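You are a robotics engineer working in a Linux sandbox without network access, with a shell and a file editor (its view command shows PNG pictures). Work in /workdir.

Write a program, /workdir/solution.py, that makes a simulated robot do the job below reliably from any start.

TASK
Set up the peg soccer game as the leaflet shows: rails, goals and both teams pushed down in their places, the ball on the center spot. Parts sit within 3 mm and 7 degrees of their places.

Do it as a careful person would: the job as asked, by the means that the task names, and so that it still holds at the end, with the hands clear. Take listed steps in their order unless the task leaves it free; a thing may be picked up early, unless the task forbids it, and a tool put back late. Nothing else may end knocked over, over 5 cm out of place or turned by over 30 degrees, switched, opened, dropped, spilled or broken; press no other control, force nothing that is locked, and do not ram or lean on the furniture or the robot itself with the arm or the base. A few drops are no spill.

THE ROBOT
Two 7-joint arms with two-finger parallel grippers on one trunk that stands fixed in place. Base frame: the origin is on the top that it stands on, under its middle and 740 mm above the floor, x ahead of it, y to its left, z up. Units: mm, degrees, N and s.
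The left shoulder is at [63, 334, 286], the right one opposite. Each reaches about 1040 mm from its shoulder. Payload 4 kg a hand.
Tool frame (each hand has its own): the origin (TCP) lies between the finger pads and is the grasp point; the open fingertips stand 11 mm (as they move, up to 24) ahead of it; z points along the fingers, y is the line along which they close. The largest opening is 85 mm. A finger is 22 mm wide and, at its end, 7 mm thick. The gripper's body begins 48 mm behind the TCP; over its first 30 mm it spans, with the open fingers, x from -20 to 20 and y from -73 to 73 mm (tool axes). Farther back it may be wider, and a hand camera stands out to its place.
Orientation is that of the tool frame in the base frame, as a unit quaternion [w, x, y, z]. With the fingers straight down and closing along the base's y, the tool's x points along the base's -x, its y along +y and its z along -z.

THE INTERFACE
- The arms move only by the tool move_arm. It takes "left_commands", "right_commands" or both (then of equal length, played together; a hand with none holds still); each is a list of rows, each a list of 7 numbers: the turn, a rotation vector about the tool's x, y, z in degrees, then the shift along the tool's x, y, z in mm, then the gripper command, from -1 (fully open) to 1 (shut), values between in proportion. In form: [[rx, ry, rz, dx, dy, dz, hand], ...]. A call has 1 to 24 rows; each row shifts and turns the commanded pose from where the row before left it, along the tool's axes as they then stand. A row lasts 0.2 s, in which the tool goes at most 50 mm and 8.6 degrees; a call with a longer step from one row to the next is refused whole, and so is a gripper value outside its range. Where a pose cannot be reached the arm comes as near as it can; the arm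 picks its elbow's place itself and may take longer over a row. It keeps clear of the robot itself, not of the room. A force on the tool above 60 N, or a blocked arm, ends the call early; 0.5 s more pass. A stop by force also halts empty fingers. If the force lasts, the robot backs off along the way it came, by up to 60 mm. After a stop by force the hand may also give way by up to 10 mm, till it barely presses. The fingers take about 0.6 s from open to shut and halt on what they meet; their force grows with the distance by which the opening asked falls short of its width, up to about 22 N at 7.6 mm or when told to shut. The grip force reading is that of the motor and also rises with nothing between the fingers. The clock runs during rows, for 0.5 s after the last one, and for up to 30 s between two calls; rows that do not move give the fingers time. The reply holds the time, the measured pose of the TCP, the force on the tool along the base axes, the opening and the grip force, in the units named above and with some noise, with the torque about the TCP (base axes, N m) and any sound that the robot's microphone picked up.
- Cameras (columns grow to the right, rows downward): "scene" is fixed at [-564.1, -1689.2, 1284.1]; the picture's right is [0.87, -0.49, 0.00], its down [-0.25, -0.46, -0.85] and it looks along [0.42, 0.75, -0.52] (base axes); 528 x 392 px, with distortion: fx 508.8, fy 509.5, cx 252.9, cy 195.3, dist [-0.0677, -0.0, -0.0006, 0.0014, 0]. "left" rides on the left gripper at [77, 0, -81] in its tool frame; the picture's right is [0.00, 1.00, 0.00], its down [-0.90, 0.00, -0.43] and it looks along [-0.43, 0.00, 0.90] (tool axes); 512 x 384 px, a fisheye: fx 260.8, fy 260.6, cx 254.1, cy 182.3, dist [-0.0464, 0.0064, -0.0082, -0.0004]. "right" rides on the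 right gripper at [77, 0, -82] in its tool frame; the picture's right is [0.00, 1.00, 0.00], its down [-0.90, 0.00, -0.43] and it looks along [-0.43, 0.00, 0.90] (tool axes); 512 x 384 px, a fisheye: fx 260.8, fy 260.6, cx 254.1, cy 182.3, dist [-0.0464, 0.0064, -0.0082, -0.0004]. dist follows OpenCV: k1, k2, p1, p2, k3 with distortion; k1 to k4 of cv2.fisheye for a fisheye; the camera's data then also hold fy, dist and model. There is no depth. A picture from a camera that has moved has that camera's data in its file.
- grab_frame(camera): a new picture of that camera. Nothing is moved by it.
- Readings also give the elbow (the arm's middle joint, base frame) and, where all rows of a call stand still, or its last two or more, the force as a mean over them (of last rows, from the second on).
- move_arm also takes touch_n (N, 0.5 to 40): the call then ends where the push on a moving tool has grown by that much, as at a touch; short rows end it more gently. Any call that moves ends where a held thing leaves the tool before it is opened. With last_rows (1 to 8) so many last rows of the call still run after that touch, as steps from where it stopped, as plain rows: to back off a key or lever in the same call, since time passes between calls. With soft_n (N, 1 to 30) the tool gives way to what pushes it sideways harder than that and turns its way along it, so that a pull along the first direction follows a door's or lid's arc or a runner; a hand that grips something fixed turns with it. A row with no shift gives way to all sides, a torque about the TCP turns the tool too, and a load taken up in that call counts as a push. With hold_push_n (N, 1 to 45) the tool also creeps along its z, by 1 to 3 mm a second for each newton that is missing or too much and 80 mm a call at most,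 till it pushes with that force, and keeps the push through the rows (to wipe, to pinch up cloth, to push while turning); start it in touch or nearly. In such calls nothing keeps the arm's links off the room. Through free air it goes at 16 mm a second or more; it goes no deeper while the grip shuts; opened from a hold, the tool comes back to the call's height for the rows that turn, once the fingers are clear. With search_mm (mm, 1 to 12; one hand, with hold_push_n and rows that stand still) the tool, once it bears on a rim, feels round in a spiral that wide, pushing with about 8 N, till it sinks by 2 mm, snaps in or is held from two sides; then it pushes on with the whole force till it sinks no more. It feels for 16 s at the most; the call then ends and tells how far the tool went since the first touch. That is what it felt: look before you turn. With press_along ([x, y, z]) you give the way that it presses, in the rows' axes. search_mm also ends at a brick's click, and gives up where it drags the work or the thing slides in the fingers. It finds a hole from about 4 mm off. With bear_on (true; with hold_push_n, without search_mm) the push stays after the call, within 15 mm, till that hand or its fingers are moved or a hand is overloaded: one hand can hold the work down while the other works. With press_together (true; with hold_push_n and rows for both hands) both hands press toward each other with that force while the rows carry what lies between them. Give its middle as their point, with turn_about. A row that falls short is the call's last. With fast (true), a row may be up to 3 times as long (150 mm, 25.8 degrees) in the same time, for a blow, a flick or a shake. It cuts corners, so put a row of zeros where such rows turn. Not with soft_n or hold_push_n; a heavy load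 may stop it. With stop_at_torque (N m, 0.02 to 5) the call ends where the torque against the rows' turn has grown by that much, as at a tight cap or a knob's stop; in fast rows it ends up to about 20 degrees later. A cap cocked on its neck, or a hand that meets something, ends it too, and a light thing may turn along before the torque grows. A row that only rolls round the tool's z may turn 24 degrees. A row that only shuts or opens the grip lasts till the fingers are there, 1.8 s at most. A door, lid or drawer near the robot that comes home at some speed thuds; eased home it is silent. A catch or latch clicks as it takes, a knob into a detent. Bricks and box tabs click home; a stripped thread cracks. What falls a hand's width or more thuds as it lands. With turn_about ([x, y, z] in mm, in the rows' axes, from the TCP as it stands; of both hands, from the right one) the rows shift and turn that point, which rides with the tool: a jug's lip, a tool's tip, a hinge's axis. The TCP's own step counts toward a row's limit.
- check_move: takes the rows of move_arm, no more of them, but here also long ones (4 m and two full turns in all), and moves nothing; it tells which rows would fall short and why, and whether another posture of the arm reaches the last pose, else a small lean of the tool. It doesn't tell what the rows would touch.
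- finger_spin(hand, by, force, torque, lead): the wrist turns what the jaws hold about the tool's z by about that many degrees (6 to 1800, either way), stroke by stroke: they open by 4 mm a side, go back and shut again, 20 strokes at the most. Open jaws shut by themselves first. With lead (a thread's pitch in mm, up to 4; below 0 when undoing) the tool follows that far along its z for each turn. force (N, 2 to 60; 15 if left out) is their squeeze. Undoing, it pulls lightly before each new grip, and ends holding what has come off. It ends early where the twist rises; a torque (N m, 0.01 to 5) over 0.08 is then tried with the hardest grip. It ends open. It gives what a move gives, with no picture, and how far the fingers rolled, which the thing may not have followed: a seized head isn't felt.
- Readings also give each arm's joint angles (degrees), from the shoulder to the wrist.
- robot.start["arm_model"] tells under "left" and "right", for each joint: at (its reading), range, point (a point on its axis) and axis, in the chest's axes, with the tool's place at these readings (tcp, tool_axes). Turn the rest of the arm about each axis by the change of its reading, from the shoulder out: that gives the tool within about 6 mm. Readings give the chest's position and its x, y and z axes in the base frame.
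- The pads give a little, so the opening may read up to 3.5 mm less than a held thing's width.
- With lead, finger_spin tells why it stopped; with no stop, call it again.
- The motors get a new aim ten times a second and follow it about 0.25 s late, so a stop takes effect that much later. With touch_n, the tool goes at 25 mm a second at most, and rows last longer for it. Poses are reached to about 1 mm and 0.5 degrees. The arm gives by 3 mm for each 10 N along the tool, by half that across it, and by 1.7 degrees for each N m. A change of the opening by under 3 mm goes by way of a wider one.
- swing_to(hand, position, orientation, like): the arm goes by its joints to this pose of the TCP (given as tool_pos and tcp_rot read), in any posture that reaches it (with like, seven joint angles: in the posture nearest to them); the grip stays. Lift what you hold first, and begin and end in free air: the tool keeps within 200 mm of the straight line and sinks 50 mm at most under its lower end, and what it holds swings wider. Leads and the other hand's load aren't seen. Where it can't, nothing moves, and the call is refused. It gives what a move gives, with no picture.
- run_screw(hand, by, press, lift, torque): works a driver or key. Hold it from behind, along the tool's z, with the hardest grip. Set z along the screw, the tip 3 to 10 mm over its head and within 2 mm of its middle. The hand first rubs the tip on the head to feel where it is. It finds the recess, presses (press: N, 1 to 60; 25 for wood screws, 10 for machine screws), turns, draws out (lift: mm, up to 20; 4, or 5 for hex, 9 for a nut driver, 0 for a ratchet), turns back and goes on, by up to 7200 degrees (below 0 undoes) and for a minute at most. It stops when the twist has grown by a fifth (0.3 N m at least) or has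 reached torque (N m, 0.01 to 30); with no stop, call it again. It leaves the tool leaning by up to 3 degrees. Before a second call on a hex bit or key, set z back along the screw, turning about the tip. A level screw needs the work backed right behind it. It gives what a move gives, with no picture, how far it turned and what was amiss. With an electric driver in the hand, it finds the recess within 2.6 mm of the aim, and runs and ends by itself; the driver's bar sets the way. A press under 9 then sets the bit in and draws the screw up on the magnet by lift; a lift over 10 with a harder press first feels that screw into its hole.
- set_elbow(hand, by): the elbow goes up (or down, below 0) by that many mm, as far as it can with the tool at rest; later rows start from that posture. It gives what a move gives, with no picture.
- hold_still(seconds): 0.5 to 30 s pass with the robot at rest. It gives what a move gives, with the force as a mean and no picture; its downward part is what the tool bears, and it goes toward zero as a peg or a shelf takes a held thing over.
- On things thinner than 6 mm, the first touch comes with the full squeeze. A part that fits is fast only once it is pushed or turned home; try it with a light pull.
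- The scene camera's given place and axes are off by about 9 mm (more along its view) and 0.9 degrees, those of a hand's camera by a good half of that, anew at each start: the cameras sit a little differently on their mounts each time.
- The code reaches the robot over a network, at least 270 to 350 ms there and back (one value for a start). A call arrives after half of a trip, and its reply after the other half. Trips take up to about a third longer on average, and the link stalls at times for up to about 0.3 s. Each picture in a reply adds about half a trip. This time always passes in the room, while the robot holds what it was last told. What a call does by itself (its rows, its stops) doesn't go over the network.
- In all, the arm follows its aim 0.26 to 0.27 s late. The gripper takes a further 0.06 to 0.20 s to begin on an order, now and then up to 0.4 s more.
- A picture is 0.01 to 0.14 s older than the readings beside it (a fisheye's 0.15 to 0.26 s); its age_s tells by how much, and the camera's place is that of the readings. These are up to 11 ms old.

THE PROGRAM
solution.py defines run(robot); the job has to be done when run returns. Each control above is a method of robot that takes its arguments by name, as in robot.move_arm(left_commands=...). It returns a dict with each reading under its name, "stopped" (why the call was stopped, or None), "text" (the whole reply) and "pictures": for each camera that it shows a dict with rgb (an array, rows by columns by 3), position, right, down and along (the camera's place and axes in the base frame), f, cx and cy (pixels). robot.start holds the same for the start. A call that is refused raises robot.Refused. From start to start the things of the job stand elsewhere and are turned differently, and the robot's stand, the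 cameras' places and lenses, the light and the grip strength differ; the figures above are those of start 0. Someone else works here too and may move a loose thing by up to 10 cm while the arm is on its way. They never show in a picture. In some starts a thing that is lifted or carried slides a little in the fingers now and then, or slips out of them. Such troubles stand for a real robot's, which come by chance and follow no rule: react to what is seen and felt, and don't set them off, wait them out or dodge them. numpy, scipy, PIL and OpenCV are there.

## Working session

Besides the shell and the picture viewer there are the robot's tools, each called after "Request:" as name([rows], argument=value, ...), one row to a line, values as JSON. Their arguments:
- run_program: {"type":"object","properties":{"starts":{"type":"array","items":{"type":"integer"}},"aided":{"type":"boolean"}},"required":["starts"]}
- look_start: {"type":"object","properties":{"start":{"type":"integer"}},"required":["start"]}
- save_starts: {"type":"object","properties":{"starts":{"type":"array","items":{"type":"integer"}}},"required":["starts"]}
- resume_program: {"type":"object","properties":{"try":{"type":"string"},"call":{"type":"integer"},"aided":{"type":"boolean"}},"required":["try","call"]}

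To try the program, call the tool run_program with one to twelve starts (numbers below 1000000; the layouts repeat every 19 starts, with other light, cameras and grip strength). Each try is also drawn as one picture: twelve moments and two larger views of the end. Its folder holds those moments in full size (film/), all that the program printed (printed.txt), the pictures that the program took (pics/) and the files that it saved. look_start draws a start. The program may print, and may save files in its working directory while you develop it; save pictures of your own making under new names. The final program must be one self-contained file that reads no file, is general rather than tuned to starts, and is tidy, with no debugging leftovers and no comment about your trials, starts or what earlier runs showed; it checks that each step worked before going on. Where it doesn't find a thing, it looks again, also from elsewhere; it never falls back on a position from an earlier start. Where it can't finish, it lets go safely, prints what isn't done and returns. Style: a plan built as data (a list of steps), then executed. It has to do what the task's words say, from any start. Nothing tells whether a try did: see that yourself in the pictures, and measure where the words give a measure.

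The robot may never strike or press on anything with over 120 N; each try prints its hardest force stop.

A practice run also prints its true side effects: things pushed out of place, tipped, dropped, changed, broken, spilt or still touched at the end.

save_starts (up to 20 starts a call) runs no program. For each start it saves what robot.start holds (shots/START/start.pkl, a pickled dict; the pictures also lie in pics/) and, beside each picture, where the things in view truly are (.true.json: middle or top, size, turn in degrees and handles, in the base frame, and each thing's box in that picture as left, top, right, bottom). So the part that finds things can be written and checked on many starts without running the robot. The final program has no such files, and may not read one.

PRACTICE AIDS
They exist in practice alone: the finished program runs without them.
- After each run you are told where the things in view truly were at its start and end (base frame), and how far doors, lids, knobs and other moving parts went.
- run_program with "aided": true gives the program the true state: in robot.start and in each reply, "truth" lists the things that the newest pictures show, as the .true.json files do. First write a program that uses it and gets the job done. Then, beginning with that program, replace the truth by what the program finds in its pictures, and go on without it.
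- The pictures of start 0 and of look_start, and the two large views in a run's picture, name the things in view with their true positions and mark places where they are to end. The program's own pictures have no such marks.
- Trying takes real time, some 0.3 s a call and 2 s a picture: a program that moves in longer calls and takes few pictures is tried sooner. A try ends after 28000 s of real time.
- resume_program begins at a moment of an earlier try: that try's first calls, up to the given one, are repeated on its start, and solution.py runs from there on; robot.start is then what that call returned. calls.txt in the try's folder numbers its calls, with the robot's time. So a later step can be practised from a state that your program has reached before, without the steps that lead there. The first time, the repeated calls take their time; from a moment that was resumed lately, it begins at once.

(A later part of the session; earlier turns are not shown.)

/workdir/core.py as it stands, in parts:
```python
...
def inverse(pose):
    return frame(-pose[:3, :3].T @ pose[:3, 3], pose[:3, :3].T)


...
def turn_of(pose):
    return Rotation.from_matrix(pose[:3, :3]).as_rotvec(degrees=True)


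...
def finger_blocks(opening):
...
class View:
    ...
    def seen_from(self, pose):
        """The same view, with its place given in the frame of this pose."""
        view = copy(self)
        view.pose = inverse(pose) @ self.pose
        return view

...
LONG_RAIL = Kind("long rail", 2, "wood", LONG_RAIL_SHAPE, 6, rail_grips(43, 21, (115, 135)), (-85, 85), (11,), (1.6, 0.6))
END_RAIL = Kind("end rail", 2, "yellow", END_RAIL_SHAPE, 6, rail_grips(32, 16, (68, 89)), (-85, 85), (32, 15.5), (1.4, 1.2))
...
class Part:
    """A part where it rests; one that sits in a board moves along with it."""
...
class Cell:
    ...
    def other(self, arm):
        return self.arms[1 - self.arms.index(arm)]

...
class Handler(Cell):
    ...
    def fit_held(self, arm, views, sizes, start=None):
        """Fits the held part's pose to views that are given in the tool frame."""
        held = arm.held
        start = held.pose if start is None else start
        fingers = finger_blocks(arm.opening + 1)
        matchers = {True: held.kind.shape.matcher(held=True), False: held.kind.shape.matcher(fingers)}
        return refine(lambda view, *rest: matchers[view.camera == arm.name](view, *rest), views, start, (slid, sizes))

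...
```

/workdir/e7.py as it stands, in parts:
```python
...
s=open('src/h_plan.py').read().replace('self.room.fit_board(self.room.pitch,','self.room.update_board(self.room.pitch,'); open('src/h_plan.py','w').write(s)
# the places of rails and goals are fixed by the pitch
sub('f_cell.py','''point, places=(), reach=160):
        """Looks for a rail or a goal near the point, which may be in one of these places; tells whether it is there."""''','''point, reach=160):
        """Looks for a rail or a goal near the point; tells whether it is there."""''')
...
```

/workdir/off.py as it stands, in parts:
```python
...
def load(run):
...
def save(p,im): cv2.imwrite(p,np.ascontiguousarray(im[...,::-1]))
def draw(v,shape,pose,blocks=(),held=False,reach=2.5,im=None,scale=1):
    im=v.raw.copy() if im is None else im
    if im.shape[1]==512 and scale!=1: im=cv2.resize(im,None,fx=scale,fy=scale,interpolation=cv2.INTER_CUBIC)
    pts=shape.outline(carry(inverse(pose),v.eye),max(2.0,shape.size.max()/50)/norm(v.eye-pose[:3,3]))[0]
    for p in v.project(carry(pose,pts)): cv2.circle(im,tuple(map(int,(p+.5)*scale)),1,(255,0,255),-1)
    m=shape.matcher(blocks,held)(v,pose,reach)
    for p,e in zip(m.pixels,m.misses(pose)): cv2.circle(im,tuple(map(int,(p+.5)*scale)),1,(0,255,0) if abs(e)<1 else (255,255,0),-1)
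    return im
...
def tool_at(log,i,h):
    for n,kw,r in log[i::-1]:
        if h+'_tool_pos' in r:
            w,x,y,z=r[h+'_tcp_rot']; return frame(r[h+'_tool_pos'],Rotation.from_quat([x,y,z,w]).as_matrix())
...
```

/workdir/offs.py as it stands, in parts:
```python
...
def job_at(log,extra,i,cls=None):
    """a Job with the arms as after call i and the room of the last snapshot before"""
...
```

```bash
cd /workdir; cat src/h_plan.py src/z_dbg.py; cat dev.py; cat build.sh tv.sh
```

```text
# ---------------------------------------------------------------- the plan

TOLERANCE = 2.5
MOST_TRIES = 9


@dataclass(eq=False)
class Step:
    """Put a part of this kind in this place (a pose in the pitch's frame)."""
    name: str
    kind: Kind
    place: np.ndarray
    part: Part = None
    tries: int = 0


def make_plan(line_up):
    """The leaflet's steps, in its order."""
    sides = {LONG_RAIL: ("far side", "near side"), END_RAIL: ("red end", "blue end"), GOAL: ("red end", "blue end")}
    plan = [Step(f"{kind.name} at the {side}", kind, place)
            for kind in sides for side, place in zip(sides[kind], PITCH_SLOTS[kind])]
    plan += [Step(f"{team} player at {hole}", PLAYERS[team], flat(*hole, 0, 7))
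             for team in ("red", "blue") for hole in line_up[team]]
    return plan + [Step("ball on the center spot", BALL, flat(0, 0, 0, 17))]


class Job(Handler):
    """Executes a plan."""

    def place_of(self, step):
        """The step's part as it is to end up."""
        return Part(step.kind, self.room.pitch.pose @ step.place, self.room.pitch, placed=True)

    def look_for(self, kind, point):
        """Finds a part that has got away near the point."""
        if kind.round:
            self.find_again(point, 200)
        else:
            self.room.parts = [part for part in self.room.parts if part.kind is not kind or part.board]
            self.find_fallen(kind, point)
        if self.room.lacks(kind):
            self.find_anywhere(kind)

    def take(self, part, choices):
        """Picks the part up and gives the arm, or None if no hand gets there."""
        try:
            return self.pick(part, choices) if choices else None
        except NoWay:
            return None
        except Moved:
            if part.board is None:
                self.look_for(part.kind, part.middle)
            raise

    def empty(self, arm):
        """Stands a held player or ball on a free spot; if that cannot be, puts the part back and looks at it."""
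        with suppress(NoWay):
            if arm.held.kind.round:
                self.set_down(arm, self.room.free_spots())
        if arm.held:
            part = self.put_back(arm)
            self.look_for(part.kind, part.middle)

    def move_aside(self, part):
        """Stands a player or the ball on a free spot, or else lays it there so that it can be stood up next."""
        spots = self.room.free_spots()
        arm = self.take(part, self.grasps(part, spots))
        if not arm and not part.upright and not part.set_aside and self.grasps(part):
            lying = [spot @ shift(z=9) @ turn(z=yaw) @ turn(y=90) @ shift(z=-25)
                     for spot in spots[:3] for yaw in range(0, 360, 45)]
            spots = [pose for pose in lying if self.grasps(Part(part.kind, pose), spots[3:6], FALLEN_COST)]
            arm = spots and self.take(part, self.grasps(part, spots))
        if arm:
            self.set_down(arm, spots)
        return bool(arm)

    def small_parts_near(self, parts, within):
        """The loose players and balls that are so near to these parts, nearest first."""
        beads = np.vstack([part.beads() for part in parts])
        near = {part: gaps([np.eye(4)], beads, part.blocks(), within)[0]
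                for part in self.room.parts if part.kind.round and not part.placed}
        return sorted((part for part in near if near[part] < within), key=near.get)

    def candidates(self, goal):
        """The parts that may go to this place; any that have gone astray come before all others."""
        if not self.room.loose(goal.kind):
            self.find_anywhere(goal.kind)
        parts = sorted(self.room.loose(goal.kind), key=lambda part: norm(part.middle - goal.middle))
        if not parts:
            raise Trouble(f"no {goal.kind.name} is to be found")
        if goal.kind.round:
            return [part for part in parts if self.room.pitch.block().distance(part.middle) < 18] or parts
        return [part for part in parts if part.board is None] or parts

    def clear_round(self, parts, goal):
        """Moves a player or the ball that is near to the parts or their place; tells whether there was any."""
        near = self.small_parts_near([*parts, goal], 70 if goal.kind.round or parts[0].upright else 25)
        return any(self.move_aside(part) for part in near if not (part.set_aside and part.upright))

    def slide_clear(self, parts):
        """Slides one of the parts out of a tight spot; tells whether that could be done."""
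        for part in parts:
            there = (part.kind is BALL or not part.upright) and self.drag(part)
            if there:
                self.look_for(part.kind, there.middle)
                return True
        return False

    def regrip(self, arm, goal):
        """Passes a rail or a goal from hand to hand until its grip suits its place; gives the arm."""
        for _ in range(4):
            if self.ways_to_put(arm, arm.held, arm.held_width, [goal.pose], self.room.blocks()):
                return arm
            arm = self.hand_over(arm, goal.pose)
        raise Trouble(f"the {goal.kind.name} cannot be turned upright")

    def fetch(self, step):
        """Gets a part for the step into a hand, in a grip that suits its place; gives the arm.

        Gives None if a part has come to stand in that place by itself."""
        for _ in range(10):
            goal = self.place_of(step)
            for arm in self.arms:
                if arm.held and (arm.held.kind.round or arm.held.kind is not step.kind):
                    self.empty(arm)
            standing = [part for part in self.room.loose(step.kind) if part.stands_at(goal.pose)]
            if standing:
                self.room.parts.remove(standing[0])
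                return None
            if any(self.move_aside(part) for part in self.small_parts_near([goal], 6)):
                continue
            for arm in self.arms:
                if arm.held:
                    return self.regrip(arm, goal)
            parts = self.candidates(goal)
            for part in parts:
                arm = self.take(part, self.grasps(part, [goal.pose], FALLEN_COST))
                if arm:
                    return arm
            if self.clear_round(parts, goal):
                continue
            arm = not step.kind.round and self.take(parts[0], self.grasps(parts[0]))
            if arm:
                return self.regrip(arm, goal)
            if not self.slide_clear(parts):
                self.look_for(step.kind, parts[0].middle)
                break
        raise Trouble(f"no {step.kind.name} can be taken to its place")

    def put(self, arm, step):
        """Puts the held part in its place and lets go; tells whether it was felt to go all the way down."""
        try:
            self.seat(arm, step.place)
        except Lost:
            raise
        except Trouble as trouble:
            if isinstance(trouble, NoWay) and not step.kind.round:
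                self.hand_over(arm, self.place_of(step).pose)
            else:
                self.park(arm)
                self.find_again(self.place_of(step).middle)
            raise
        home = self.height_over(arm, self.place_of(step).pose) < 1.5 or step.kind is BALL
        self.let_go(arm)
        return home

    def sighting(self, views, part):
        """How high over its place the views show the part, and its pose; (inf, None) if they do not show it there."""
        kind = part.kind
        match = kind.shape.matcher(self.room.blocks([part]))
        fit = refine(match, views, part.pose, (sliding, (2, 2, 1)), (4, 2.5))
        heights = np.arange(0, kind.depth, 8) if len(views) > 1 else []
        for left, right in product(heights, repeat=2):
            if left + right and (left == right or kind in RAILS):
                slope = np.degrees((left - right) / 170)
                start = part.pose @ shift(z=(left + right) / 2) @ turn(y=slope)
                raised = refine(match, views, start, (about((0, 0, 0)), (1, 1, 4, 0.2, 2, 0.5)), (4, 2.5))
                if raised.share > fit.share + 0.08:
                    fit = raised
        feet = carry(inverse(part.pose) @ fit.pose, [(x, 0, 0) for x in kind.feet])
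        trace("in place", kind.name, len(views), fit.share, fit.hits, feet.mean(0))
        if fit.share < 0.3 or norm(feet.mean(0)[:2]) > TOLERANCE:
            return np.inf, None
        return feet[:, 2].max(), fit.pose

    def inspect(self, part):
        """A sighting of the part from near by and from several sides."""
        views = self.look_round(part.middle, 170 + 0.3 * part.kind.shape.size[0], 3, 15)
        self.room.update_board(self.room.pitch, views)
        return self.sighting(views, part)

    def confirm(self, step, views=()):
        """Checks that the step's part is down in its place, and opens the step again if it cannot be pushed there."""
        part = step.part
        if views and self.sighting(views, part)[0] < TOLERANCE:
            return
        height, pose = self.inspect(part)
        if TOLERANCE < height < np.inf:
            self.push_home(part)
            height, pose = self.inspect(part)
        if height < TOLERANCE:
            return
        self.room.parts.remove(part)
        step.part = None
        if pose is None:
            self.look_for(part.kind, part.middle)
        else:
            self.room.parts.append(Part(part.kind, pose))
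        raise Trouble(f"the {step.name} is not in its place")

    def do(self, step):
        try:
            arm = self.fetch(step)
            home = arm and self.put(arm, step)
        except Lost as lost:
            self.look_for(lost.kind, lost.point)
            raise
        step.part = self.place_of(step)
        self.room.parts.append(step.part)
        if home:
            view = arm.picture()
            self.room.update_board(self.room.pitch, [view])
            self.confirm(step, [view])
        else:
            self.push_home(step.part)
            self.confirm(step)

    def review(self, plan):
        """Looks at the whole game from all sides, and opens the steps again whose parts are out of place."""
        views = self.look_round(carry(self.room.pitch.pose, (0, 0, 30)), 250, 4, 10)
        self.room.update_board(self.room.pitch, views)
        for step in plan:
            if step.part:
                with suppress(Trouble):
                    self.confirm(step, views)

    def execute(self, plan):
        """Does the first open step till none is left. What is done is reviewed after any trouble, and at the end."""
        while not all(step.part for step in plan):
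            step = next(step for step in plan if not step.part)
            step.tries += 1
            if step.tries > MOST_TRIES:
                raise Trouble(f"the {step.name} cannot be set")
            trace("=== step", step.name)
            try:
                self.do(step)
            except Trouble as trouble:
                trace("trouble:", trouble)
                if any(step.part for step in plan):
                    with suppress(Trouble):
                        self.review(plan)
            if all(step.part for step in plan):
                self.review(plan)

    def withdraw(self):
        """Puts back what the hands still hold, and takes them clear."""
        for arm in sorted(self.arms, key=lambda arm: arm is not self.active):
            with suppress(Trouble):
                if arm.held:
                    self.put_back(arm)
            with suppress(Trouble):
                self.park(arm)


def run(robot):
    job, plan = Job(robot), []
    try:
        plan = make_plan(job.survey())
        job.execute(plan)
        print("The game is set up.")
    except Trouble as trouble:
        print(f"Stopped: {trouble}.")
        left = [step.name for step in plan if not step.part] if plan else ["everything"]
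        print("Not done:", ", ".join(left) or "the last check")
    finally:
        job.withdraw()


import time as _time
TRACE = {"file": None, "robot": None, "t0": _time.process_time()}
def trace(*items):
    np.set_printoptions(precision=2, suppress=True, linewidth=200)
    def fmt(x):
        if isinstance(x, (float, np.floating)): return f"{x:.2f}"
        if isinstance(x, tuple): return "(" + " ".join(fmt(y) for y in x) + ")"
        return str(x)
    r = TRACE["robot"]
    head = f"[{r.calls} t{r.t:.0f} c{_time.process_time() - TRACE['t0']:.0f}]" if r else ""
    print(head, *map(fmt, items), file=TRACE["file"], flush=True)
import pickle,time,sys,os,traceback,zlib
import numpy as np
import cv2
def slim(r):
    r={k:v for k,v in r.items() if k not in ('scene','left','right')}
    if r.get('pictures'): r['pictures']={c:{**p,'rgb':cv2.imencode('.png',p['rgb'])[1]} for c,p in r['pictures'].items()}
    return r
class Wrap:
    """Logs every call for offline study; can open the fingers during a carry, to practise recovery."""
    def __init__(s,robot,cfg):
        s._r=robot; s.start=robot.start; s.Refused=robot.Refused; s.log=[('start',{},robot.start)]; s.truth=robot.start.get('truth'); s.t=0; s.calls=0
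        s.cfg=cfg; s.rng=np.random.default_rng(zlib.crc32(robot.start['pictures']['scene']['rgb'].tobytes())+cfg.get('seed',0)); s.cur=None; s.due=None; s.drops=0; s.jobs=[]
    def inject(s,kw):
        for arm in s.jobs[0].arms:
            rows=kw.get(arm.name+'_commands')
            if not rows or not arm.held or arm.origin is None: continue
            if arm.origin is not s.cur:
                s.cur=arm.origin; s.due=None; name=arm.held.kind.name.split()[-1]
                if s.drops<s.cfg.get('most',3) and s.rng.random()<s.cfg.get(name,0):
                    s.due=int(s.rng.integers(2,12) if s.rng.random()<0.3 else s.rng.integers(12,90 if name=='rail' else 42))
            if s.due is None or 'touch_n' in kw: continue
            if s.due>=len(rows): s.due-=len(rows); continue
            k=min(s.due,11); s.due=None; s.drops+=1
            c=1-2*min(arm.held_width+22,85)/85; Z=[0.0]*6
            more=(rows[k:k+5]+[Z+[1.0]]*5)[:5]
            tip=[[8.0*s.rng.choice([-1,1])]+Z[:5]+[1.0]]*3 if arm.aim[2,3]>95 and s.rng.random()<s.cfg.get('tip',0) else []
            if tip: more=[Z+[1.0]]*5
            kw[arm.name+'_commands']=rows[:k]+tip+[r[:6]+[c if i<3 else 1.0] for i,r in enumerate(more)]+[Z+[1.0]]*4
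            s.core.trace('INJECT drop',arm.held.kind.name,'row',k,'of',len(rows),'tipped'*bool(tip))
    def __getattr__(s,name):
        f=getattr(s._r,name)
        def g(**kw):
            if name=='move_arm' and s.cfg: s.inject(kw)
            r=f(**kw); s.log.append((name,kw,slim(r))); s.calls=len(s.log)-1; s.t=r.get('t',s.t)
            if r.get('truth'): s.truth=r['truth']
            if r.get('stopped') and "row's line" not in r['stopped']: s.core.trace('STOP',r['stopped'][:150])
            if 'sound' in r['text'] or 'microphone' in r['text']: s.core.trace('SOUND',[l for l in r['text'].split('\n') if 'sound' in l or 'microphone' in l])
            return r
        return g
    def dump(s,**extra):
        for _,_,r in s.log:
            for c in ('scene','left','right'):
                if c in r and isinstance(r[c],dict) and 'rgb' in r[c]: del r[c]
        pickle.dump((s.log,extra),open('log.pkl','wb'))
def main(robot,core):
    cfg=eval(open('/workdir/inject.txt').read())
    w=Wrap(robot,cfg); w.core=core; core.TRACE['robot']=w; core.TRACE['file']=open('trace.txt','w')
    jobs=w.jobs; J=core.Job; snaps=[]
    class Job(J):
        def __init__(s,r): J.__init__(s,r); jobs.append(s)
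        def execute(s,plan): return J.execute(s,[plan[k] for k in cfg['steps']] if 'steps' in cfg else plan)
        def snap(s,*what):
            r=s.room; snaps.append((w.calls,what,[b.pose for b in (r.pitch,r.rack,r.stand)],r.leaflet,[(p.kind.name,p.pose,p.board and p.board.name,p.placed,p.set_aside) for p in r.parts]))
        def look_for(s,kind,point):
            s.snap('look_for',kind.name,point); core.trace('look for',kind.name,point); J.look_for(s,kind,point)
        def candidates(s,goal):
            s.snap('candidates',goal.kind.name,goal.pose); return J.candidates(s,goal)
    core.Job=Job
    try: core.run(w)
    except Exception: traceback.print_exc(file=core.TRACE['file']); print('CRASH',traceback.format_exc()[-400:])
    finally:
        core.TRACE['file'].flush(); j=jobs[0]
        w.dump(mounts={a.name:a.mount for a in j.arms},pitch=j.room.pitch.pose,snaps=snaps)
#!/bin/bash
cd /workdir; cat src/[a-z]_*.py > core.py
python3 lint.py core.py
{ cat core.py; cat <<'X'

_run = run
def run(robot):
    import sys; sys.path.insert(0, '/workdir')
    import dev, types
    class G:
        def __getattr__(s, k): return _run if k == 'run' else globals()[k]
        def __setattr__(s, k, v): globals()[k] = v
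    dev.main(robot, G())
X
} > solution.py
#!/bin/bash
# tv.sh run from to
awk -v a=$2 -v b=$3 '{n=substr($1,2)+0} n>=a&&n<=b' runs/$1/trace.txt | grep -v "board\|found\|calib\|leaflet" | sed 's/ c[0-9]*\]/]/; s/  */ /g' | cut -c1-${4:-150}
```

```bash
cd /workdir; ./tv.sh 023_start110 0 2000 | head -70; cat runs/023_start110/printed.txt
```

```text
[65 t136] === step long rail at the far side
[70 t181] pick long rail left [385.68 269.01 51.49] (2.53 [-0. -0.]) 0.00 6
[75 t190] closed 6.50 [ 0.08 -0.43 0.06] [ 0.54 -0.81 0.49]
[85 t208] shown 0.90 292 [ 0.18 -0.06 -3.9 ] [ 0.01 -0.09 0.26]
[91 t220] own view 0.91 41 0.38 [-0.07 0.07 -0.05]
[93 t226] touch -0.32 [-0.12 0.39] -0.12 [1.3 0.1 0.4] [-0.02 0.02 0.02]
[94 t228] push -0.32 [ 0.4 0.1 -0.5] [-0.06 0. -0.01]
[98 t233] in place long rail 1 0.77 99 [-0.11 -0.06 0. ]
[98 t233] === step long rail at the near side
[100 t240] pick long rail left [384.33 303.83 51.49] (2.82 [-0. -0.]) 0.00 6
[105 t248] closed 6.40 [-0.2 0.07 0.08] [ 0.77 0.16 -1.11]
[116 t267] shown 0.89 291 [ 0.06 0.07 -0.26] [ 0. -0.11 0.2 ]
[122 t281] own view 1.00 45 0.46 [-0.08 0.07 -0.06]
[124 t286] touch 6.04 [0.18 0.49] -0.19 [0. 0.3 0.2] [-0. -0.1 0.02]
[125 t287] push 5.94 [ 0.6 -0. 0.4] [-0.02 -0.08 0.01]
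[126 t289] push 6.04 [ 0.3 -0.2 0.8] [-0. -0.12 0.03]
[134 t306] finger on left [ 0.28 -0.39 -0.6 ] [ 0.2 -0.1 1. ]
[134 t306] pressed -0.60
[145 t325] in place long rail 3 0.78 292 [ 0.07 -0.37 0. ]
[145 t325] === step end rail at the red end
[152 t348] pick end rail right [389.42 202.96 44.49] (2.92 [-0. -0.]) 0.00 6
[157 t357] closed 6.30 [-0.08 0.01 -0.1 ] [-0.62 0.44 0.59]
[167 t374] shown 0.84 298 [ 1.17 0.51 32.43] [-179.99 -0.06 0.4 ]
[174 t397] hand over right [389.4 -2.5 129.7] (0.12 [44.77 0.17]) 9.00 32
[177 t399] seen 0.91 149 [-2.07 0.9 0.54] [-0.34 0.02 -0.24]
[180 t406] closed 32.10 [ 0.21 -0.07 0.37] [ 0.07 -0.33 0.06]
[183 t411] trouble: no hand can get there to put the end rail down
[197 t441] in place long rail 4 0.57 288 [-0.04 0.02 0. ]
[197 t441] in place long rail 4 0.71 351 [-0.28 -0.19 0. ]
[197 t441] === step end rail at the red end
[205 t469] hand over left [389.2 -3.3 130.7] (-160.06 [-42.21 -15.3 ]) 0.00 6
[208 t470] seen 0.44 101 [ 0.35 0.24 -0.52] [-0.43 0.5 -1.81]
[219 t491] shown 0.88 320 [-0.23 2.81 0.08] [-0. -0.05 -3.8 ]
[222 t500] trouble: the end rail was not held as it was thought to be
[230 t512] no way right [206.34 -22.48 196.88] (-173.87 [ 4.27 -39.77])
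[231 t512] no way right [219.08 59.1 196.88] (156.13 [-16.19 -36.58])
[232 t512] no way right [190.03 21.85 307.48] (171.13 [ -3.86 -24.7 ])
[236 t523] no way right [334.14 101.05 232.48] (106.13 [-24.02 -6.94])
[237 t523] no way right [407.39 38.71 176.23] (46.13 [-18.02 17.33])
[238 t523] no way right [225.26 71.56 196.88] (151.13 [-19.32 -35.03])
[239 t523] no way right [205.46 -8.59 196.88] (-178.87 [ 0.79 -39.99])
[244 t546] in place long rail 4 0.78 390 [-0.76 0.34 0. ]
[244 t546] in place long rail 4 0.80 471 [-0.49 -0.54 0. ]
[244 t546] === step end rail at the red end
[245 t546] no way left [390.01 -2.76 130. ] (-160.05 [-42.29 -15.39])
[246 t546] no way left [390.01 -2.76 130. ] (-120.05 [-22.5 -38.97])
[247 t546] no way left [340.01 -5.53 130. ] (179.95 [-45. 0.])
[248 t546] no way left [390.01 -2.76 130. ] (-140.05 [-34.47 -28.93])
[249 t546] no way left [390.01 -2.76 180. ] (139.95 [-34.47 28.93])
[249 t546] trouble: no hand can get there to pass the end rail on
[250 t546] no way right [390.12 -99.24 155.39] (-75.00 [38.64 10.35])
[251 t546] no way right [336.32 101.57 232.48] (105.00 [-24.15 -6.47])
[252 t546] no way right [461.03 -60.96 232.48] (-30.00 [12.5 21.65])
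[253 t546] no way right [ 420.45 -101.54 232.48] (-60.00 [21.65 12.5 ])
[254 t546] no way right [ 365.01 -116.4 232.48] (-90.00 [25. 0.])
[258 t569] no way right [ 382.91 -100.88 155.39] (-79.37 [39.31 7.38])
[259 t569] no way right [ 412.97 -105.49 232.48] (-64.37 [22.54 10.81])
[260 t569] no way right [ 356.57 -116.08 232.48] (-94.37 [24.93 -1.9 ])
[261 t569] no way right [456.53 -68.12 232.48] (-34.37 [14.11 20.64])
[262 t569] no way right [429.59 -80.79 343.84] (-49.37 [7.59 6.51])
[263 t569] no way right [ 468.88 -126.57 196.88] (-49.37 [30.36 26.05])
[264 t569] no way right [458.57 -38.42 343.84] (-19.37 [3.32 9.43])
[265 t569] no way right [475.56 -13.97 232.48] (-4.37 [ 1.9 24.93])
[269 t587] no way right [325.95 98.23 232.48] (110.63 [-23.4 -8.81])
[270 t587] no way right [355.49 91.03 155.39] (95.63 [-39.81 -3.92])
[271 t587] no way right [405.93 84.81 343.84] (65.63 [-9.11 4.13])
[275 t596] no way right [472.42 -33.04 232.48] (-14.37 [ 6.2 24.22])
[276 t596] no way right [407.85 38.27 176.23] (45.63 [-17.87 17.48])
[277 t596] no way right [464.18 -4.43 343.84] (0.63 [-0.11 10. ])
[278 t596] no way right [444.27 -83.06 232.48] (-44.37 [17.48 17.87])
Stopped: the end rail at the red end cannot be set.
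Not done: end rail at the red end, end rail at the blue end, goal at the red end, goal at the blue end, red player at (0, 85), red player at (-48, 20), red player at (48, 60), red player at (0, -40), blue player at (0, -85), blue player at (-48, -60), blue player at (48, -20), blue player at (0, 40), ball on the center spot
```

```bash
cd /workdir; ./tv.sh 023_start104 60 2000 | grep -v "in place" | head -70; cat runs/023_start104/printed.txt
```

```text
[64 t135] === step long rail at the far side
[67 t173] pick long rail right [283.53 -57.84 51.49] (1.24 [-0. -0.]) 0.00 6
[72 t182] closed 6.10 [0.16 0.8 0.21] [-0.48 0.26 -0.01]
[84 t207] shown 0.94 300 [0.69 0.3 0.29] [ 0.01 -0.25 0.11]
[93 t226] own view 1.00 36 0.61 [0.01 0.09 0. ]
[95 t232] touch 0.50 [-0.03 0.26] -0.06 [ 1.6 -0.1 1.4] [ 0.01 -0.02 0.09]
[96 t233] push 0.38 [ 0.7 -0.5 0.9] [-0.02 -0.03 0.01]
[100 t238] === step long rail at the near side
[106 t257] pick long rail left [281.22 -24.47 52.88] (1.38 [ 0.29 -12. ]) 1.20 6
[111 t266] closed 6.30 [-0.03 -0.53 0.19] [ 0.07 -0.29 -0.01]
[121 t283] shown 0.88 286 [ 0.48 0.45 -0.06] [-0.01 0.03 0.07]
[127 t294] own view 0.95 36 0.84 [0.16 0.09 0.09]
[129 t300] touch -0.12 [-0.41 -0.21] -0.07 [ 0.6 -0.1 0.1] [-0.04 -0.06 -0.02]
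[130 t302] push -0.22 [-0.8 0.3 1.4] [-0.04 -0.21 -0.02]
[134 t307] === step end rail at the red end
[137 t315] pick end rail left [ 285.43 -125.92 44.49] (1.66 [-0. -0.]) 0.00 6
[142 t323] closed 6.60 [0.07 0.04 0.08] [-1.02 0.39 0.39]
[152 t338] shown 0.81 304 [ 0.31 0.41 -0.41] [0. 0.04 0.16]
[158 t347] own view 0.85 52 0.80 [-0.04 -0.63 -0.07]
[161 t355] touch 11.44 [0.34 0.34] 0.13 [-0. 0.7 0.3] [ 0.03 0.04 -0. ]
[162 t360] push -0.66 [0.1 1.3 0.8] [-0.01 -0.04 -0.01]
[166 t365] === step end rail at the blue end
[172 t387] pick end rail right [284.24 -90.69 44.49] (1.46 [-0. -0.]) 0.00 6
[177 t395] closed 6.20 [ 0.31 -0.27 0.12] [-1.38 -0.5 -1.51]
[189 t417] shown 0.83 282 [ 0.11 0.17 32.38] [-179.98 -0.34 -0.06]
[198 t446] hand over right [ 339.4 -177.5 131.1] (20.09 [42.39 15.63]) 9.00 32
[201 t448] seen 0.90 159 [-0.99 0.25 0.63] [-0.19 0.01 0.31]
[204 t454] closed 31.90 [ 0.14 -0.39 1.08] [-0.59 -0.76 -0.54]
[207 t460] trouble: no hand can get there to put the end rail down
[220 t482] === step end rail at the blue end
[227 t506] hand over left [ 289.8 -177.5 130.1] (-119.88 [-22.55 -38.73]) 0.00 6
[230 t507] seen 0.90 231 [0.71 0.03 0.17] [-0.08 -0.03 -0.03]
[233 t515] closed 6.40 [-0.91 0.05 0.78] [-0.65 -0.41 0.59]
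[249 t548] shown 0.89 301 [ 0.23 -0.04 31.21] [179.99 -0.4 -0.54]
[259 t581] hand over right [ 340.1 -178.3 130.4] (20.45 [42.3 15.28]) 9.00 32
[262 t583] seen 0.91 163 [-1.34 0.1 -0.26] [ 0.02 0.3 -0.15]
[265 t590] closed 32.20 [-0.03 0.46 0.05] [0.85 0.62 1.08]
[268 t595] trouble: no hand can get there to put the end rail down
[281 t617] === step end rail at the blue end
[288 t641] hand over left [ 290.1 -175.9 130.4] (-119.82 [-22.59 -38.92]) 0.00 6
[291 t642] seen 0.87 224 [1.27 0.23 0.17] [-0.31 -0.01 -0.09]
[294 t650] closed 6.50 [0.04 0.2 0.63] [-0.08 -0.17 0.6 ]
[310 t683] shown 0.83 284 [ 0.04 0.54 31.86] [-179.98 0.04 0.06]
[320 t716] hand over right [ 340.1 -177.3 129.9] (20.04 [41.94 15.29]) 9.00 32
[323 t718] seen 0.90 161 [-1.22 0.51 0.59] [ 0.41 -0.03 0.15]
[326 t725] closed 31.90 [ 0.59 -0.76 1.15] [-1.46 -0.83 0.54]
[329 t730] trouble: no hand can get there to put the end rail down
[342 t753] === step end rail at the blue end
[349 t777] hand over left [ 291.1 -176. 130.1] (-120.05 [-22.35 -38.68]) 0.00 6
[352 t778] seen 0.86 220 [-0.32 0.18 0.05] [-0.33 -0.09 -0.01]
[355 t786] closed 6.30 [-0.02 -0.02 0.17] [-0.42 0.3 -0.71]
[371 t819] shown 0.87 296 [ 1.46 -0.01 31.35] [-179.99 0.32 0.35]
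[381 t853] hand over right [ 339.2 -177.4 129.1] (20.58 [42.26 15.44]) 9.00 32
[384 t854] seen 0.75 133 [-0.91 0.17 -0.58] [ 0.1 0.22 -0.13]
[387 t862] closed 32.10 [0.16 0.07 0.19] [ 0.5 -0.21 1.01]
[390 t867] trouble: no hand can get there to put the end rail down
[403 t889] === step end rail at the blue end
[410 t915] hand over left [ 290.1 -177. 130.8] (-119.60 [-22.33 -38.97]) 0.00 6
[413 t916] seen 0.87 223 [0.62 0.33 0.18] [ 0.92 -0.02 0.04]
[416 t923] closed 6.40 [-0.23 0.1 0.36] [ 0.26 -0.24 -1.11]
[432 t959] shown 0.83 284 [ 0.24 0.4 32.24] [-179.98 0.09 0.33]
[442 t991] hand over right [ 340.6 -178.8 131.5] (20.07 [42.27 15.48]) 9.00 32
[445 t993] seen 0.94 149 [-0.27 0.48 0.49] [-0.35 0.21 0.01]
[448 t1000] closed 31.80 [0.13 0.26 0.14] [ 0.21 0.38 -0.71]
[451 t1005] trouble: no hand can get there to put the end rail down
[464 t1027] === step end rail at the blue end
[470 t1049] hand over left [ 290.6 -178. 130.5] (-119.54 [-22.43 -39.07]) 0.00 6
[473 t1050] seen 0.91 202 [ 0.08 -0.5 0.27] [-0.72 -0.13 -0.11]
[476 t1058] closed 6.30 [-0.19 0.07 0.09] [-0.72 -0.04 0.16]
[492 t1092] shown 0.90 303 [ 0.19 -0.13 31.3 ] [-179.99 0.21 0.29]
Stopped: the end rail at the blue end cannot be set.
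Not done: end rail at the blue end, goal at the red end, goal at the blue end, red player at (0, 85), red player at (-48, 20), red player at (48, 60), red player at (0, -40), blue player at (0, -85), blue player at (-48, -60), blue player at (48, -20), blue player at (0, 40), ball on the center spot
```

```bash
cd /workdir; cat off.py offs.py t14.py ed.py showlog.py; cat lint.py | head -50
```

```text
"""offline helpers: load the views of a logged run"""
import pickle,glob,re,cv2,numpy as np,importlib,core
from core import *
np.set_printoptions(precision=2,suppress=True,linewidth=200)
def load(run):
    log,extra=pickle.load(open(run+'/log.pkl','rb'))
    start=log[0][2]; gains={h:white_balance(start['pictures'][h]['rgb']) for h in ('left','right')}
    last={}; views=[]; truths=[]
    for i,(n,kw,r) in enumerate(log):
        for h in gains:
            if h+'_tool_pos' in r: last[h]=r
        if n=='grab_frame':
            for p in r['pictures'].values():
                if p['rgb'].ndim<3: p['rgb']=cv2.imdecode(p['rgb'],1)
            h=kw['camera']; q=last[h]; w,x,y,z=q[h+'_tcp_rot']
            pose=frame(q[h+'_tool_pos'],Rotation.from_quat([x,y,z,w]).as_matrix())
            v=View(r["pictures"][h],gains[h],pose,extra["mounts"][h],q[h+"_gripper_width"],h); v.hand=h; v.index=i; v.truth=r.get('truth'); v.raw=r['pictures'][h]['rgb']
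            views.append(v)
    return views,extra,log
def truth_of(start):
    out={}
    import json
    for f in glob.glob(f'shots/{start%19}/pics/*.true.json'):
        for t in json.load(open(f))['things']: out[(t['name'],tuple(t['centre']))]=t
    return list(out.values())
def ortho(view,pose,xs,ys,z,step=0.5):
    X,Y=np.meshgrid(np.arange(*xs,step),np.arange(*ys,step)[::-1])
    P=carry(pose,np.stack([X,Y,np.full(X.shape,z)],-1)); uv=view.project(P).astype(np.float32)
    return cv2.remap(view.rgb,uv[...,0],uv[...,1],cv2.INTER_CUBIC).clip(0,255).astype(np.uint8)
def save(p,im): cv2.imwrite(p,np.ascontiguousarray(im[...,::-1]))
def draw(v,shape,pose,blocks=(),held=False,reach=2.5,im=None,scale=1):
    im=v.raw.copy() if im is None else im
    if im.shape[1]==512 and scale!=1: im=cv2.resize(im,None,fx=scale,fy=scale,interpolation=cv2.INTER_CUBIC)
    pts=shape.outline(carry(inverse(pose),v.eye),max(2.0,shape.size.max()/50)/norm(v.eye-pose[:3,3]))[0]
    for p in v.project(carry(pose,pts)): cv2.circle(im,tuple(map(int,(p+.5)*scale)),1,(255,0,255),-1)
    m=shape.matcher(blocks,held)(v,pose,reach)
    for p,e in zip(m.pixels,m.misses(pose)): cv2.circle(im,tuple(map(int,(p+.5)*scale)),1,(0,255,0) if abs(e)<1 else (255,255,0),-1)
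    return im
def at(views,i): return min(views,key=lambda v:abs(v.index-i))
def true_pose(t):
    """pose of a player/ball from a truth entry (upright only)"""
    return t
def tool_at(log,i,h):
    for n,kw,r in log[i::-1]:
        if h+'_tool_pos' in r:
            w,x,y,z=r[h+'_tcp_rot']; return frame(r[h+'_tool_pos'],Rotation.from_quat([x,y,z,w]).as_matrix())
def crop(im,c,s=100,k=3):
    im=np.pad(im,((s*k,s*k),(s*k,s*k),(0,0))); x,y=(np.array(c)*k).astype(int)+s*k
    return im[y-s*k//2:y+s*k//2,x-s*k//2:x+s*k//2]
"""rebuild the room of a logged run at a snapshot"""
from off import *
KINDS={k.name:k for k in (LONG_RAIL,END_RAIL,GOAL,BALL,*PLAYERS.values())}
def room_of(snap,room=None):
    calls,what,boards,leaflet,parts=snap
    room=room or Room([np.array([63,334.]),np.array([63,-334.])]); B={b.name:b for b in (room.pitch,room.rack,room.stand)}
    for b,p in zip(B.values(),boards): b.pose=p
    room.leaflet=leaflet; room.parts=[Part(KINDS[n],p,B.get(b),pl,sa) for n,p,b,pl,sa in parts]
    return room
class Dummy:
    class Refused(Exception): pass
    def __init__(s,start): s.start=start
    def check_move(s,**k): s.checks=getattr(s,'checks',0)+1; return {'text':'ok'}
def job_at(log,extra,i,cls=None):
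    """a Job with the arms as after call i and the room of the last snapshot before"""
    j=(cls or Job)(Dummy(log[0][2]))
    room_of([s for s in extra['snaps'] if s[0]<=i][-1],j.room)
    for a in j.arms:
        for n,kw,r in log[:i+1]:
            if a.name+'_tool_pos' in r and n!='grab_frame': a.note(r)
        a.aim=a.pose; a.mount=extra['mounts'][a.name]
    return j
from offs import *
import core
for run,i in (('021_start28',253),('021_start28',587)):
    views,extra,log=load('runs/'+run); j=job_at(log,extra,i)
    part=j.place_of(Step('',END_RAIL,PITCH_SLOTS[END_RAIL][0])); j.room.parts.append(part)
    vs=[v for v in views if v.index<=i][-4:]
    for sel in ((0,1,2),(1,2,3)): print(j.sighting([vs[k] for k in sel],part)[0])
views,extra,log=load('runs/021_start24')
j=Job(Dummy(log[0][2])); j.room.pitch.pose=extra['pitch']
for a in j.arms: a.note(log[2][2]); a.aim=a.pose
a=j.arms[1]; print(a.roll()); g=hand_pose(carry(flat(*a.base,-58),(370,0,335)),-58+90); print(len(a.route(g,(),[TABLE]+j.room.blocks()+j.arms[0].blocks())))
def sub(p,a,b):
    p='/workdir/src/'+p if '/' not in p else p
    s=open(p).read(); assert s.count(a)==1,(p,s.count(a),a); open(p,'w').write(s.replace(a,b))
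def between(p,a,b,new):
    """replace from the start of a up to the start of b"""
    p='/workdir/src/'+p
    s=open(p).read(); i=s.index(a); j=s.index(b,i) if b else len(s); open(p,'w').write(s[:i]+new+s[j:])
import pickle,sys,numpy as np
sys.path.insert(0,'/workdir')
log,extra=pickle.load(open(sys.argv[1]+'/log.pkl','rb'))
a,b=int(sys.argv[2]),int(sys.argv[3])
for i,(n,kw,r) in enumerate(log):
    if not a<=i<b: continue
    h='left' if 'left_commands' in kw else 'right' if 'right_commands' in kw else kw.get('hand',kw.get('camera'))
    if n=='check_move': print(i,n,h,r['text'][:260].replace('\n',' '))
    elif n=='grab_frame': print(i,n,h)
    elif h: print(i,n,h,len(kw.get(h+'_commands',[])),r.get('t'),r[h+'_tool_pos'],r[h+'_joint angles'],r[h+'_elbow'],r[h+'_force'],r[h+'_gripper_width'],(r['stopped'] or '')[:60])
import ast,sys,builtins,re
src=open(sys.argv[1]).read(); t=ast.parse(src)
import symtable
top=symtable.symtable(src,'x','exec'); G={s.get_name() for s in top.get_symbols() if s.is_assigned() or s.is_imported() or s.is_namespace()}|set(dir(builtins))
def walk(tb):
    for s in tb.get_symbols():
        if s.is_global() and s.is_referenced() and s.get_name() not in G: print('undefined',s.get_name(),'in',tb.get_name())
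    for c in tb.get_children(): walk(c)
walk(top)
words=re.findall(r'\w+',src)
from collections import Counter
C=Counter(words)
for n in ast.walk(t):
    if isinstance(n,(ast.FunctionDef,ast.ClassDef)) and C[n.name]<2 and not n.name.startswith('__') and n.name!='run': print('unused',n.name)
for n in G-set(dir(builtins)):
    if C[n]<2 and n!='run': print('unused global',n)
defs={n.name for n in ast.walk(t) if isinstance(n,ast.FunctionDef)}|{n.attr for n in ast.walk(t) if isinstance(n,ast.Attribute) and isinstance(n.ctx,ast.Store)}|{n.target.id for n in ast.walk(t) if isinstance(n,ast.AnnAssign)}
for n in ast.walk(t):
    if isinstance(n,ast.Attribute) and n.attr not in defs:
        b=ast.unparse(n.value)
        if b.split('.')[-1] in('self','arm','room','part','kind','held','step','giver','taker','other','view','goal','grip','fit','job') and n.attr not in('shape','sum','max','min'): print('attr?',b,n.attr,n.lineno)
```

```bash
cd /workdir; ./tv.sh 023_start24 60 2000 | grep -v "in place\|no way" | head -90; cat runs/023_start24/printed.txt
```

```text
[98 t139] === step long rail at the far side
[101 t177] pick long rail right [338.79 266.82 51.49] (178.93 [ 0. -0.]) 0.00 6
[106 t186] closed 6.40 [ 0.03 -0.23 -0.14] [ 0.42 -0.66 -0.91]
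[116 t203] shown 0.42 131 [1.28 0.01 0.76] [-0. 0.12 0.16]
[133 t245] trouble: it is not clear how the long rail lies in the fingers
[133 t245] === step long rail at the far side
[145 t274] shown 0.40 131 [ 1.28 0.37 -6.01] [-0. -0.09 -0.12]
[162 t315] trouble: it is not clear how the long rail lies in the fingers
[162 t315] === step long rail at the far side
[174 t344] shown 0.37 122 [ 1.4 0.23 -8.73] [-0. -0.39 -0.05]
[191 t382] trouble: it is not clear how the long rail lies in the fingers
[191 t382] === step long rail at the far side
[203 t412] shown 0.39 129 [ 1.8 0.36 -10.62] [-0.01 -1.16 -0.1 ]
[220 t453] trouble: it is not clear how the long rail lies in the fingers
[220 t453] === step long rail at the far side
[232 t483] shown 0.27 90 [-0.23 -0.08 -6.86] [-0.01 4.54 0.16]
[249 t522] trouble: it is not clear how the long rail lies in the fingers
[249 t522] === step long rail at the far side
[261 t552] shown 0.33 108 [ 0.35 0.19 -9.48] [ 0. 2.77 -0.04]
[278 t590] trouble: it is not clear how the long rail lies in the fingers
[278 t590] === step long rail at the far side
[290 t620] shown 0.26 84 [-0.35 0.12 -8.37] [-0. 3.54 0.07]
[307 t659] trouble: it is not clear how the long rail lies in the fingers
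[307 t659] === step long rail at the far side
[319 t688] shown 0.26 85 [-0.22 0.03 -7.99] [-0. 4.15 0.07]
[323 t701] STOP stopped in row 13 (right hand): the held thing left the tool; the commanded pose is now the measured one
[324 t703] look for long rail [ 454.6 -212.07 217.18]
[338 t730] fallen long rail [ 457.87 -304.13 19.69] [0.03 0.99 0.12] [ 0.97 -0.06 0.22] 0.41 168
[352 t790] fallen long rail [ 458.55 -295.43 21.42] [0.03 0.99 0.12] [ 0.97 -0.06 0.22] 0.43 182
[366 t841] fallen long rail [ 442.51 -135.01 57.63] [-0.06 0.98 0.17] [ 0.26 -0.15 0.95] 0.06 41
[383 t906] fallen long rail [353.95 374.42 8.38] [-1. 0. -0.02] [ 0.01 0.98 -0.18] 0.51 240
[396 t959] fallen long rail [376.2 373.75 3.38] [ 1. -0.01 0.02] [0.01 1. 0.03] 0.39 257
[409 t1005] fallen long rail [315.25 -17.86 62.42] [ 0.12 0.97 -0.21] [0.2 0.19 0.96] 0.03 51
[426 t1065] fallen long rail [ 458.28 -301.65 19.32] [0.04 0.99 0.1 ] [ 0.98 -0.02 -0.19] 0.49 198
[505 t1150] fallen long rail [ 468.97 -302.34 17.93] [0.03 0.99 0.11] [-0.98 0.01 0.17] 0.38 136
[505 t1150] trouble: the long rail slipped out of the fingers
[505 t1150] === step long rail at the far side
[508 t1179] pick long rail left [339.52 300.78 51.49] (-1.14 [-0. 0.]) 0.00 6
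[513 t1187] closed 6.50 [ 0.13 0.15 -0.01] [0.02 0.35 1.09]
[523 t1205] shown 0.81 279 [ 0.65 -0.11 0.29] [0.01 0.14 0.06]
[529 t1218] own view 1.00 40 0.50 [-0.07 -0.13 -0.06]
[531 t1221] touch 14.93 [-0.01 0.1 ] -0.05 [-0. -1.3 1.1] [ 0.02 0.03 -0.01]
[542 t1239] shown 0.82 279 [-0.17 0.2 -6.46] [-0. -0.1 0.07]
[548 t1251] own view 0.88 38 0.53 [ 0. 0.2 -0.02]
[550 t1257] touch -0.28 [0.22 0.11] 0.12 [0. 0.1 1. ] [-0.01 -0.11 -0.01]
[551 t1259] push -0.28 [0.9 0.6 1.4] [ 0. 0.02 -0.04]
[555 t1264] === step long rail at the near side
[569 t1293] fallen long rail [ 454.36 -138.36 44.26] [-0.03 1. -0. ] [ 0.13 -0. -0.99] 0.24 32
[583 t1351] fallen long rail [354.19 374.31 8.53] [-1. 0. -0.02] [ 0. 0.99 -0.14] 0.46 235
[598 t1411] fallen long rail [376.26 373.61 3. ] [ 1. -0.01 -0. ] [ 0.01 1. -0. ] 0.33 199
[612 t1462] fallen long rail [325.09 218.33 75.3 ] [-0.31 -0.95 0.09] [-0.09 -0.07 -0.99] 0.21 73
[631 t1518] fallen long rail [ 449.82 -300.19 29.5 ] [0.03 0.99 0.1 ] [-0.06 -0.1 0.99] 0.43 173
[710 t1603] fallen long rail [ 451.91 -295.75 28.53] [0.05 0.99 0.1 ] [-0. -0.1 1. ] 0.23 45
[723 t1643] === step long rail at the near side
[736 t1666] fallen long rail [ 451.66 -170.61 44.82] [-0.02 1. 0.06] [ 0.21 -0.06 0.98] 0.23 43
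[749 t1718] fallen long rail [377.89 374.73 3. ] [-1. -0. 0.] [-0. 1. 0.] 0.43 206
[763 t1772] fallen long rail [408.89 374.53 10.52] [ 1. -0. 0.04] [0. 1. 0.08] 0.36 221
[776 t1816] fallen long rail [313.04 177.5 80.79] [ 0.04 -1. 0.03] [ 0. -0.03 -1. ] 0.12 44
[796 t1878] fallen long rail [ 458.29 -302.36 19.09] [0.04 0.99 0.1 ] [ 0.98 -0.02 -0.19] 0.48 198
[878 t1964] fallen long rail [ 468.69 -302.52 17.75] [0.03 0.99 0.11] [-0.98 0.01 0.18] 0.32 96
[892 t2012] === step long rail at the near side
[906 t2040] fallen long rail [446.58 -93.17 37.14] [0.05 1. 0.04] [-0.12 -0.04 0.99] 0.20 34
[920 t2098] fallen long rail [354.03 374.16 8.72] [-1. 0. -0.02] [ 0. 0.99 -0.12] 0.44 225
[935 t2157] fallen long rail [376.36 374.78 9.02] [ 1. -0. 0.03] [ 0. 1. -0.02] 0.35 231
[949 t2207] fallen long rail [316.84 197.21 70.2 ] [-0.28 -0.96 -0. ] [ 0. 0. -1.] 0.13 50
[968 t2263] fallen long rail [ 450.09 -302.97 29.44] [0.03 0.99 0.11] [-0.01 -0.11 0.99] 0.45 170
[1047 t2350] fallen long rail [ 454.12 -341.97 18.1 ] [0.09 0.99 0.05] [ 0.97 -0.08 -0.22] 0.43 112
[1060 t2389] === step long rail at the near side
[1073 t2413] fallen long rail [ 448.75 -146.62 36.43] [-0.03 1. 0.02] [ 0.21 -0.01 0.98] 0.26 43
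[1086 t2465] fallen long rail [393.62 374.07 10.37] [-1. 0. -0.03] [ 0.01 0.99 -0.14] 0.46 227
[1099 t2517] fallen long rail [413.68 373.41 3. ] [ 1. -0.01 0. ] [0.01 1. 0. ] 0.37 213
[1112 t2560] fallen long rail [311.23 202.95 67.82] [-0.17 0.98 -0.08] [-0.75 -0.07 0.66] 0.08 46
[1132 t2622] fallen long rail [ 458.39 -300.98 19.21] [0.03 0.99 0.1 ] [ 0.98 -0.01 -0.18] 0.46 192
[1214 t2707] fallen long rail [ 468.75 -302.12 18.18] [0.03 0.99 0.11] [-0.98 0.01 0.18] 0.31 91
[1228 t2753] === step long rail at the near side
[1242 t2781] fallen long rail [444.18 -48.31 45.04] [0. 1. 0.03] [-0.12 -0.03 0.99] 0.09 28
[1256 t2838] fallen long rail [353.88 374.38 8.58] [-1. 0. -0.02] [ 0. 0.99 -0.15] 0.47 237
[1271 t2897] fallen long rail [353.08 374.97 7.76] [-1. 0. -0.03] [ 0. 1. -0.01] 0.36 243
[1285 t2949] fallen long rail [319.26 217.56 57.46] [-0.28 -0.96 -0.05] [ 0.01 0.05 -1. ] 0.15 62
[1304 t3005] fallen long rail [ 468.68 -315.06 15.99] [0.03 0.99 0.11] [-0.98 0.01 0.19] 0.36 171
[1395 t3057] fallen long rail [ 468.18 -305.91 18.3 ] [0.03 0.99 0.11] [-0.98 0.01 0.18] 0.41 62
[1408 t3131] === step long rail at the near side
[1421 t3154] fallen long rail [ 451.92 -133.47 48.65] [-0.01 0.99 0.1 ] [ 0.19 -0.1 0.98] 0.19 44
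[1434 t3206] fallen long rail [393.53 374.25 10.05] [-1. 0. -0.03] [ 0.01 0.99 -0.14] 0.47 233
[1447 t3258] fallen long rail [413.58 373.44 3. ] [ 1. -0.01 0. ] [0.01 1. 0. ] 0.36 208
[1460 t3297] fallen long rail [271.76 -72.11 53.41] [0.23 0.97 0.09] [-0.02 -0.09 1. ] 0.01 21
[1480 t3359] fallen long rail [ 458.28 -301.04 19.55] [0.04 0.99 0.1 ] [ 0.98 -0.02 -0.19] 0.52 206
[1559 t3444] fallen long rail [ 468.67 -302.61 17.98] [0.03 0.99 0.11] [-0.98 0.01 0.18] 0.35 98
[1573 t3489] === step long rail at the near side
[1587 t3518] fallen long rail [ 451.07 -148.29 41.39] [-0.02 1. -0.01] [0.19 0.01 0.98] 0.18 42
Stopped: the long rail at the near side cannot be set.
Not done: long rail at the near side, end rail at the red end, end rail at the blue end, goal at the red end, goal at the blue end, red player at (0, 85), red player at (-48, 20), red player at (48, 60), red player at (0, -40), blue player at (0, -85), blue player at (-48, -60), blue player at (48, -20), blue player at (0, 40), ball on the center spot
```

```bash
cd /workdir; cat > t17.py <<'X'
from offs import *
import sys
def shown_views(run,i,hand):
    views,extra,log=load('runs/'+run)
    vs=[v for v in views if v.index<=i][-3:]
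    out=[]
    for v in vs:
        t=tool_at(log,v.index,hand); w=v.seen_from(t); out.append(w)
    return out,extra,log
if __name__=='__main__':
  rows=[]
  for run,i,hand,kind in (('023_start24',116,'right',LONG_RAIL),('023_start104',189,'right',END_RAIL),('023_start110',167,'right',END_RAIL)):
    vs,extra,log=shown_views(run,i,hand)
    j=job_at(log,extra,i); arm=[a for a in j.arms if a.name==hand][0]
    print(run,[ (v.camera,v.index) for v in vs],arm.joints,j.other(arm).joints)
    best=None
    for sp in kind.spins:
        arm.held=Part(kind,kind.grips[0].pose@sp)
        f=j.fit_held(arm,vs,(6,.3,6,.03,10,.3)); print('  ',f.share,f.hits,(inverse(arm.held.pose)@f.pose)[:3,3],turn_of(inverse(arm.held.pose)@f.pose))
    f2=j.fit_held(arm,vs,(6,.3,6,.03,10,.3),f.pose); print('  again',f2.share,f2.hits,(inverse(arm.held.pose)@f2.pose)[:3,3],turn_of(inverse(arm.held.pose)@f2.pose))
    f2=j.fit_held(arm,vs,(6,3,6,3,10,3),f.pose); print('  loose',f2.share,f2.hits,(inverse(arm.held.pose)@f2.pose)[:3,3],turn_of(inverse(arm.held.pose)@f2.pose))
    for v in vs:
        g=j.fit_held(arm,[v],(3,3,3,.03,1,1),f.pose); print('   view',v.camera,g.share,g.hits,(inverse(f.pose)@g.pose)[:3,3],turn_of(inverse(f.pose)@g.pose))
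    rows.append(np.hstack([draw(v,kind.shape,f.pose,finger_blocks(7) if v.camera!=hand else (),v.camera==hand) for v in vs]))
  save('v/s.png',np.vstack(rows))
X
python3 t17.py
```

```text
023_start24 [('right', 111), ('left', 114), ('left', 116)] [ 55.5  25.2   9.1 102.5  -5.2  52.6 150.6] [ 45.4   5.   32.2 121.6 -46.4  55.  -75.8]
   0.43450479233226835 136 [ 1.    0.02 -0.35] [-0.   -0.06  0.16]
   0.41009463722397477 130 [-0.92 -0.14 -0.39] [0.   0.1  0.06]
  again 0.416403785488959 132 [-0.92 -0.17 -0.44] [0.01 0.12 0.05]
  loose 0.4451219512195122 146 [-0.98  1.09 -0.23] [ 1.4  -0.08  0.37]
   view right 0.9696969696969697 32 [ 0.19 -0.35 -3.16] [ 0.   -0.31 -0.26]
   view left 0.4097222222222222 59 [1.58 1.9  0.32] [ 0.    1.02 -0.65]
   view left 0.3591549295774648 51 [ 0.52 -1.31 -0.74] [ 0.    0.45 -0.74]
023_start104 [('right', 182), ('left', 187), ('left', 189)] [-38.9   4.2 -33.5 134.    3.3  42.6  18. ] [  70.    32.8   28.3   79.1  -52.1   61.  -100.8]
   0.7172236503856041 279 [ 1.34  0.21 -5.24] [0.   0.17 0.2 ]
   0.7128205128205128 278 [-1.37 -0.1  -5.34] [-0.01 -0.21  0.16]
  again 0.7128205128205128 278 [-1.37 -0.16 -5.3 ] [-0.02 -0.2   0.17]
  loose 0.7268041237113402 282 [-1.38 -0.37 -5.62] [-1.22 -0.19  0.18]
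   view right 0.9666666666666667 58 [-0.63 -0.32  7.77] [-0.    0.97 -0.14]
   view left 0.6982248520710059 118 [0.05 0.23 0.02] [0.   0.21 0.22]
   view left 0.6948051948051948 107 [ 0.08  0.38 -0.58] [ 0.   -0.02  0.06]
023_start110 [('right', 162), ('left', 165), ('left', 167)] [ 13.8  36.9 -54.7 100.7  33.9  60.6 -65.6] [  5.    2.7  -6.3 118.7 -40.9  58.5 -79.2]
   0.7039800995024875 283 [ 1.74 -0.17 -3.13] [-0.01  0.57 -0.36]
   0.7128712871287128 288 [-1.63 -0.31 -2.78] [-0.01 -0.25  0.03]
  again 0.7076167076167076 288 [-1.58 -0.47 -2.66] [-0.01 -0.26  0.06]
  loose 0.7039800995024875 283 [-1.61 -0.56 -2.84] [-0.65 -0.27  0.04]
   view right 0.9655172413793104 56 [-0.4  -0.24 11.22] [-0.    1.22  0.04]
   view left 0.6845238095238095 115 [ 0.35  0.95 -0.59] [0.01 0.64 0.95]
   view left 0.6848484848484848 113 [-0.37  0.47 -0.47] [ 0.   -0.46 -0.69]
```

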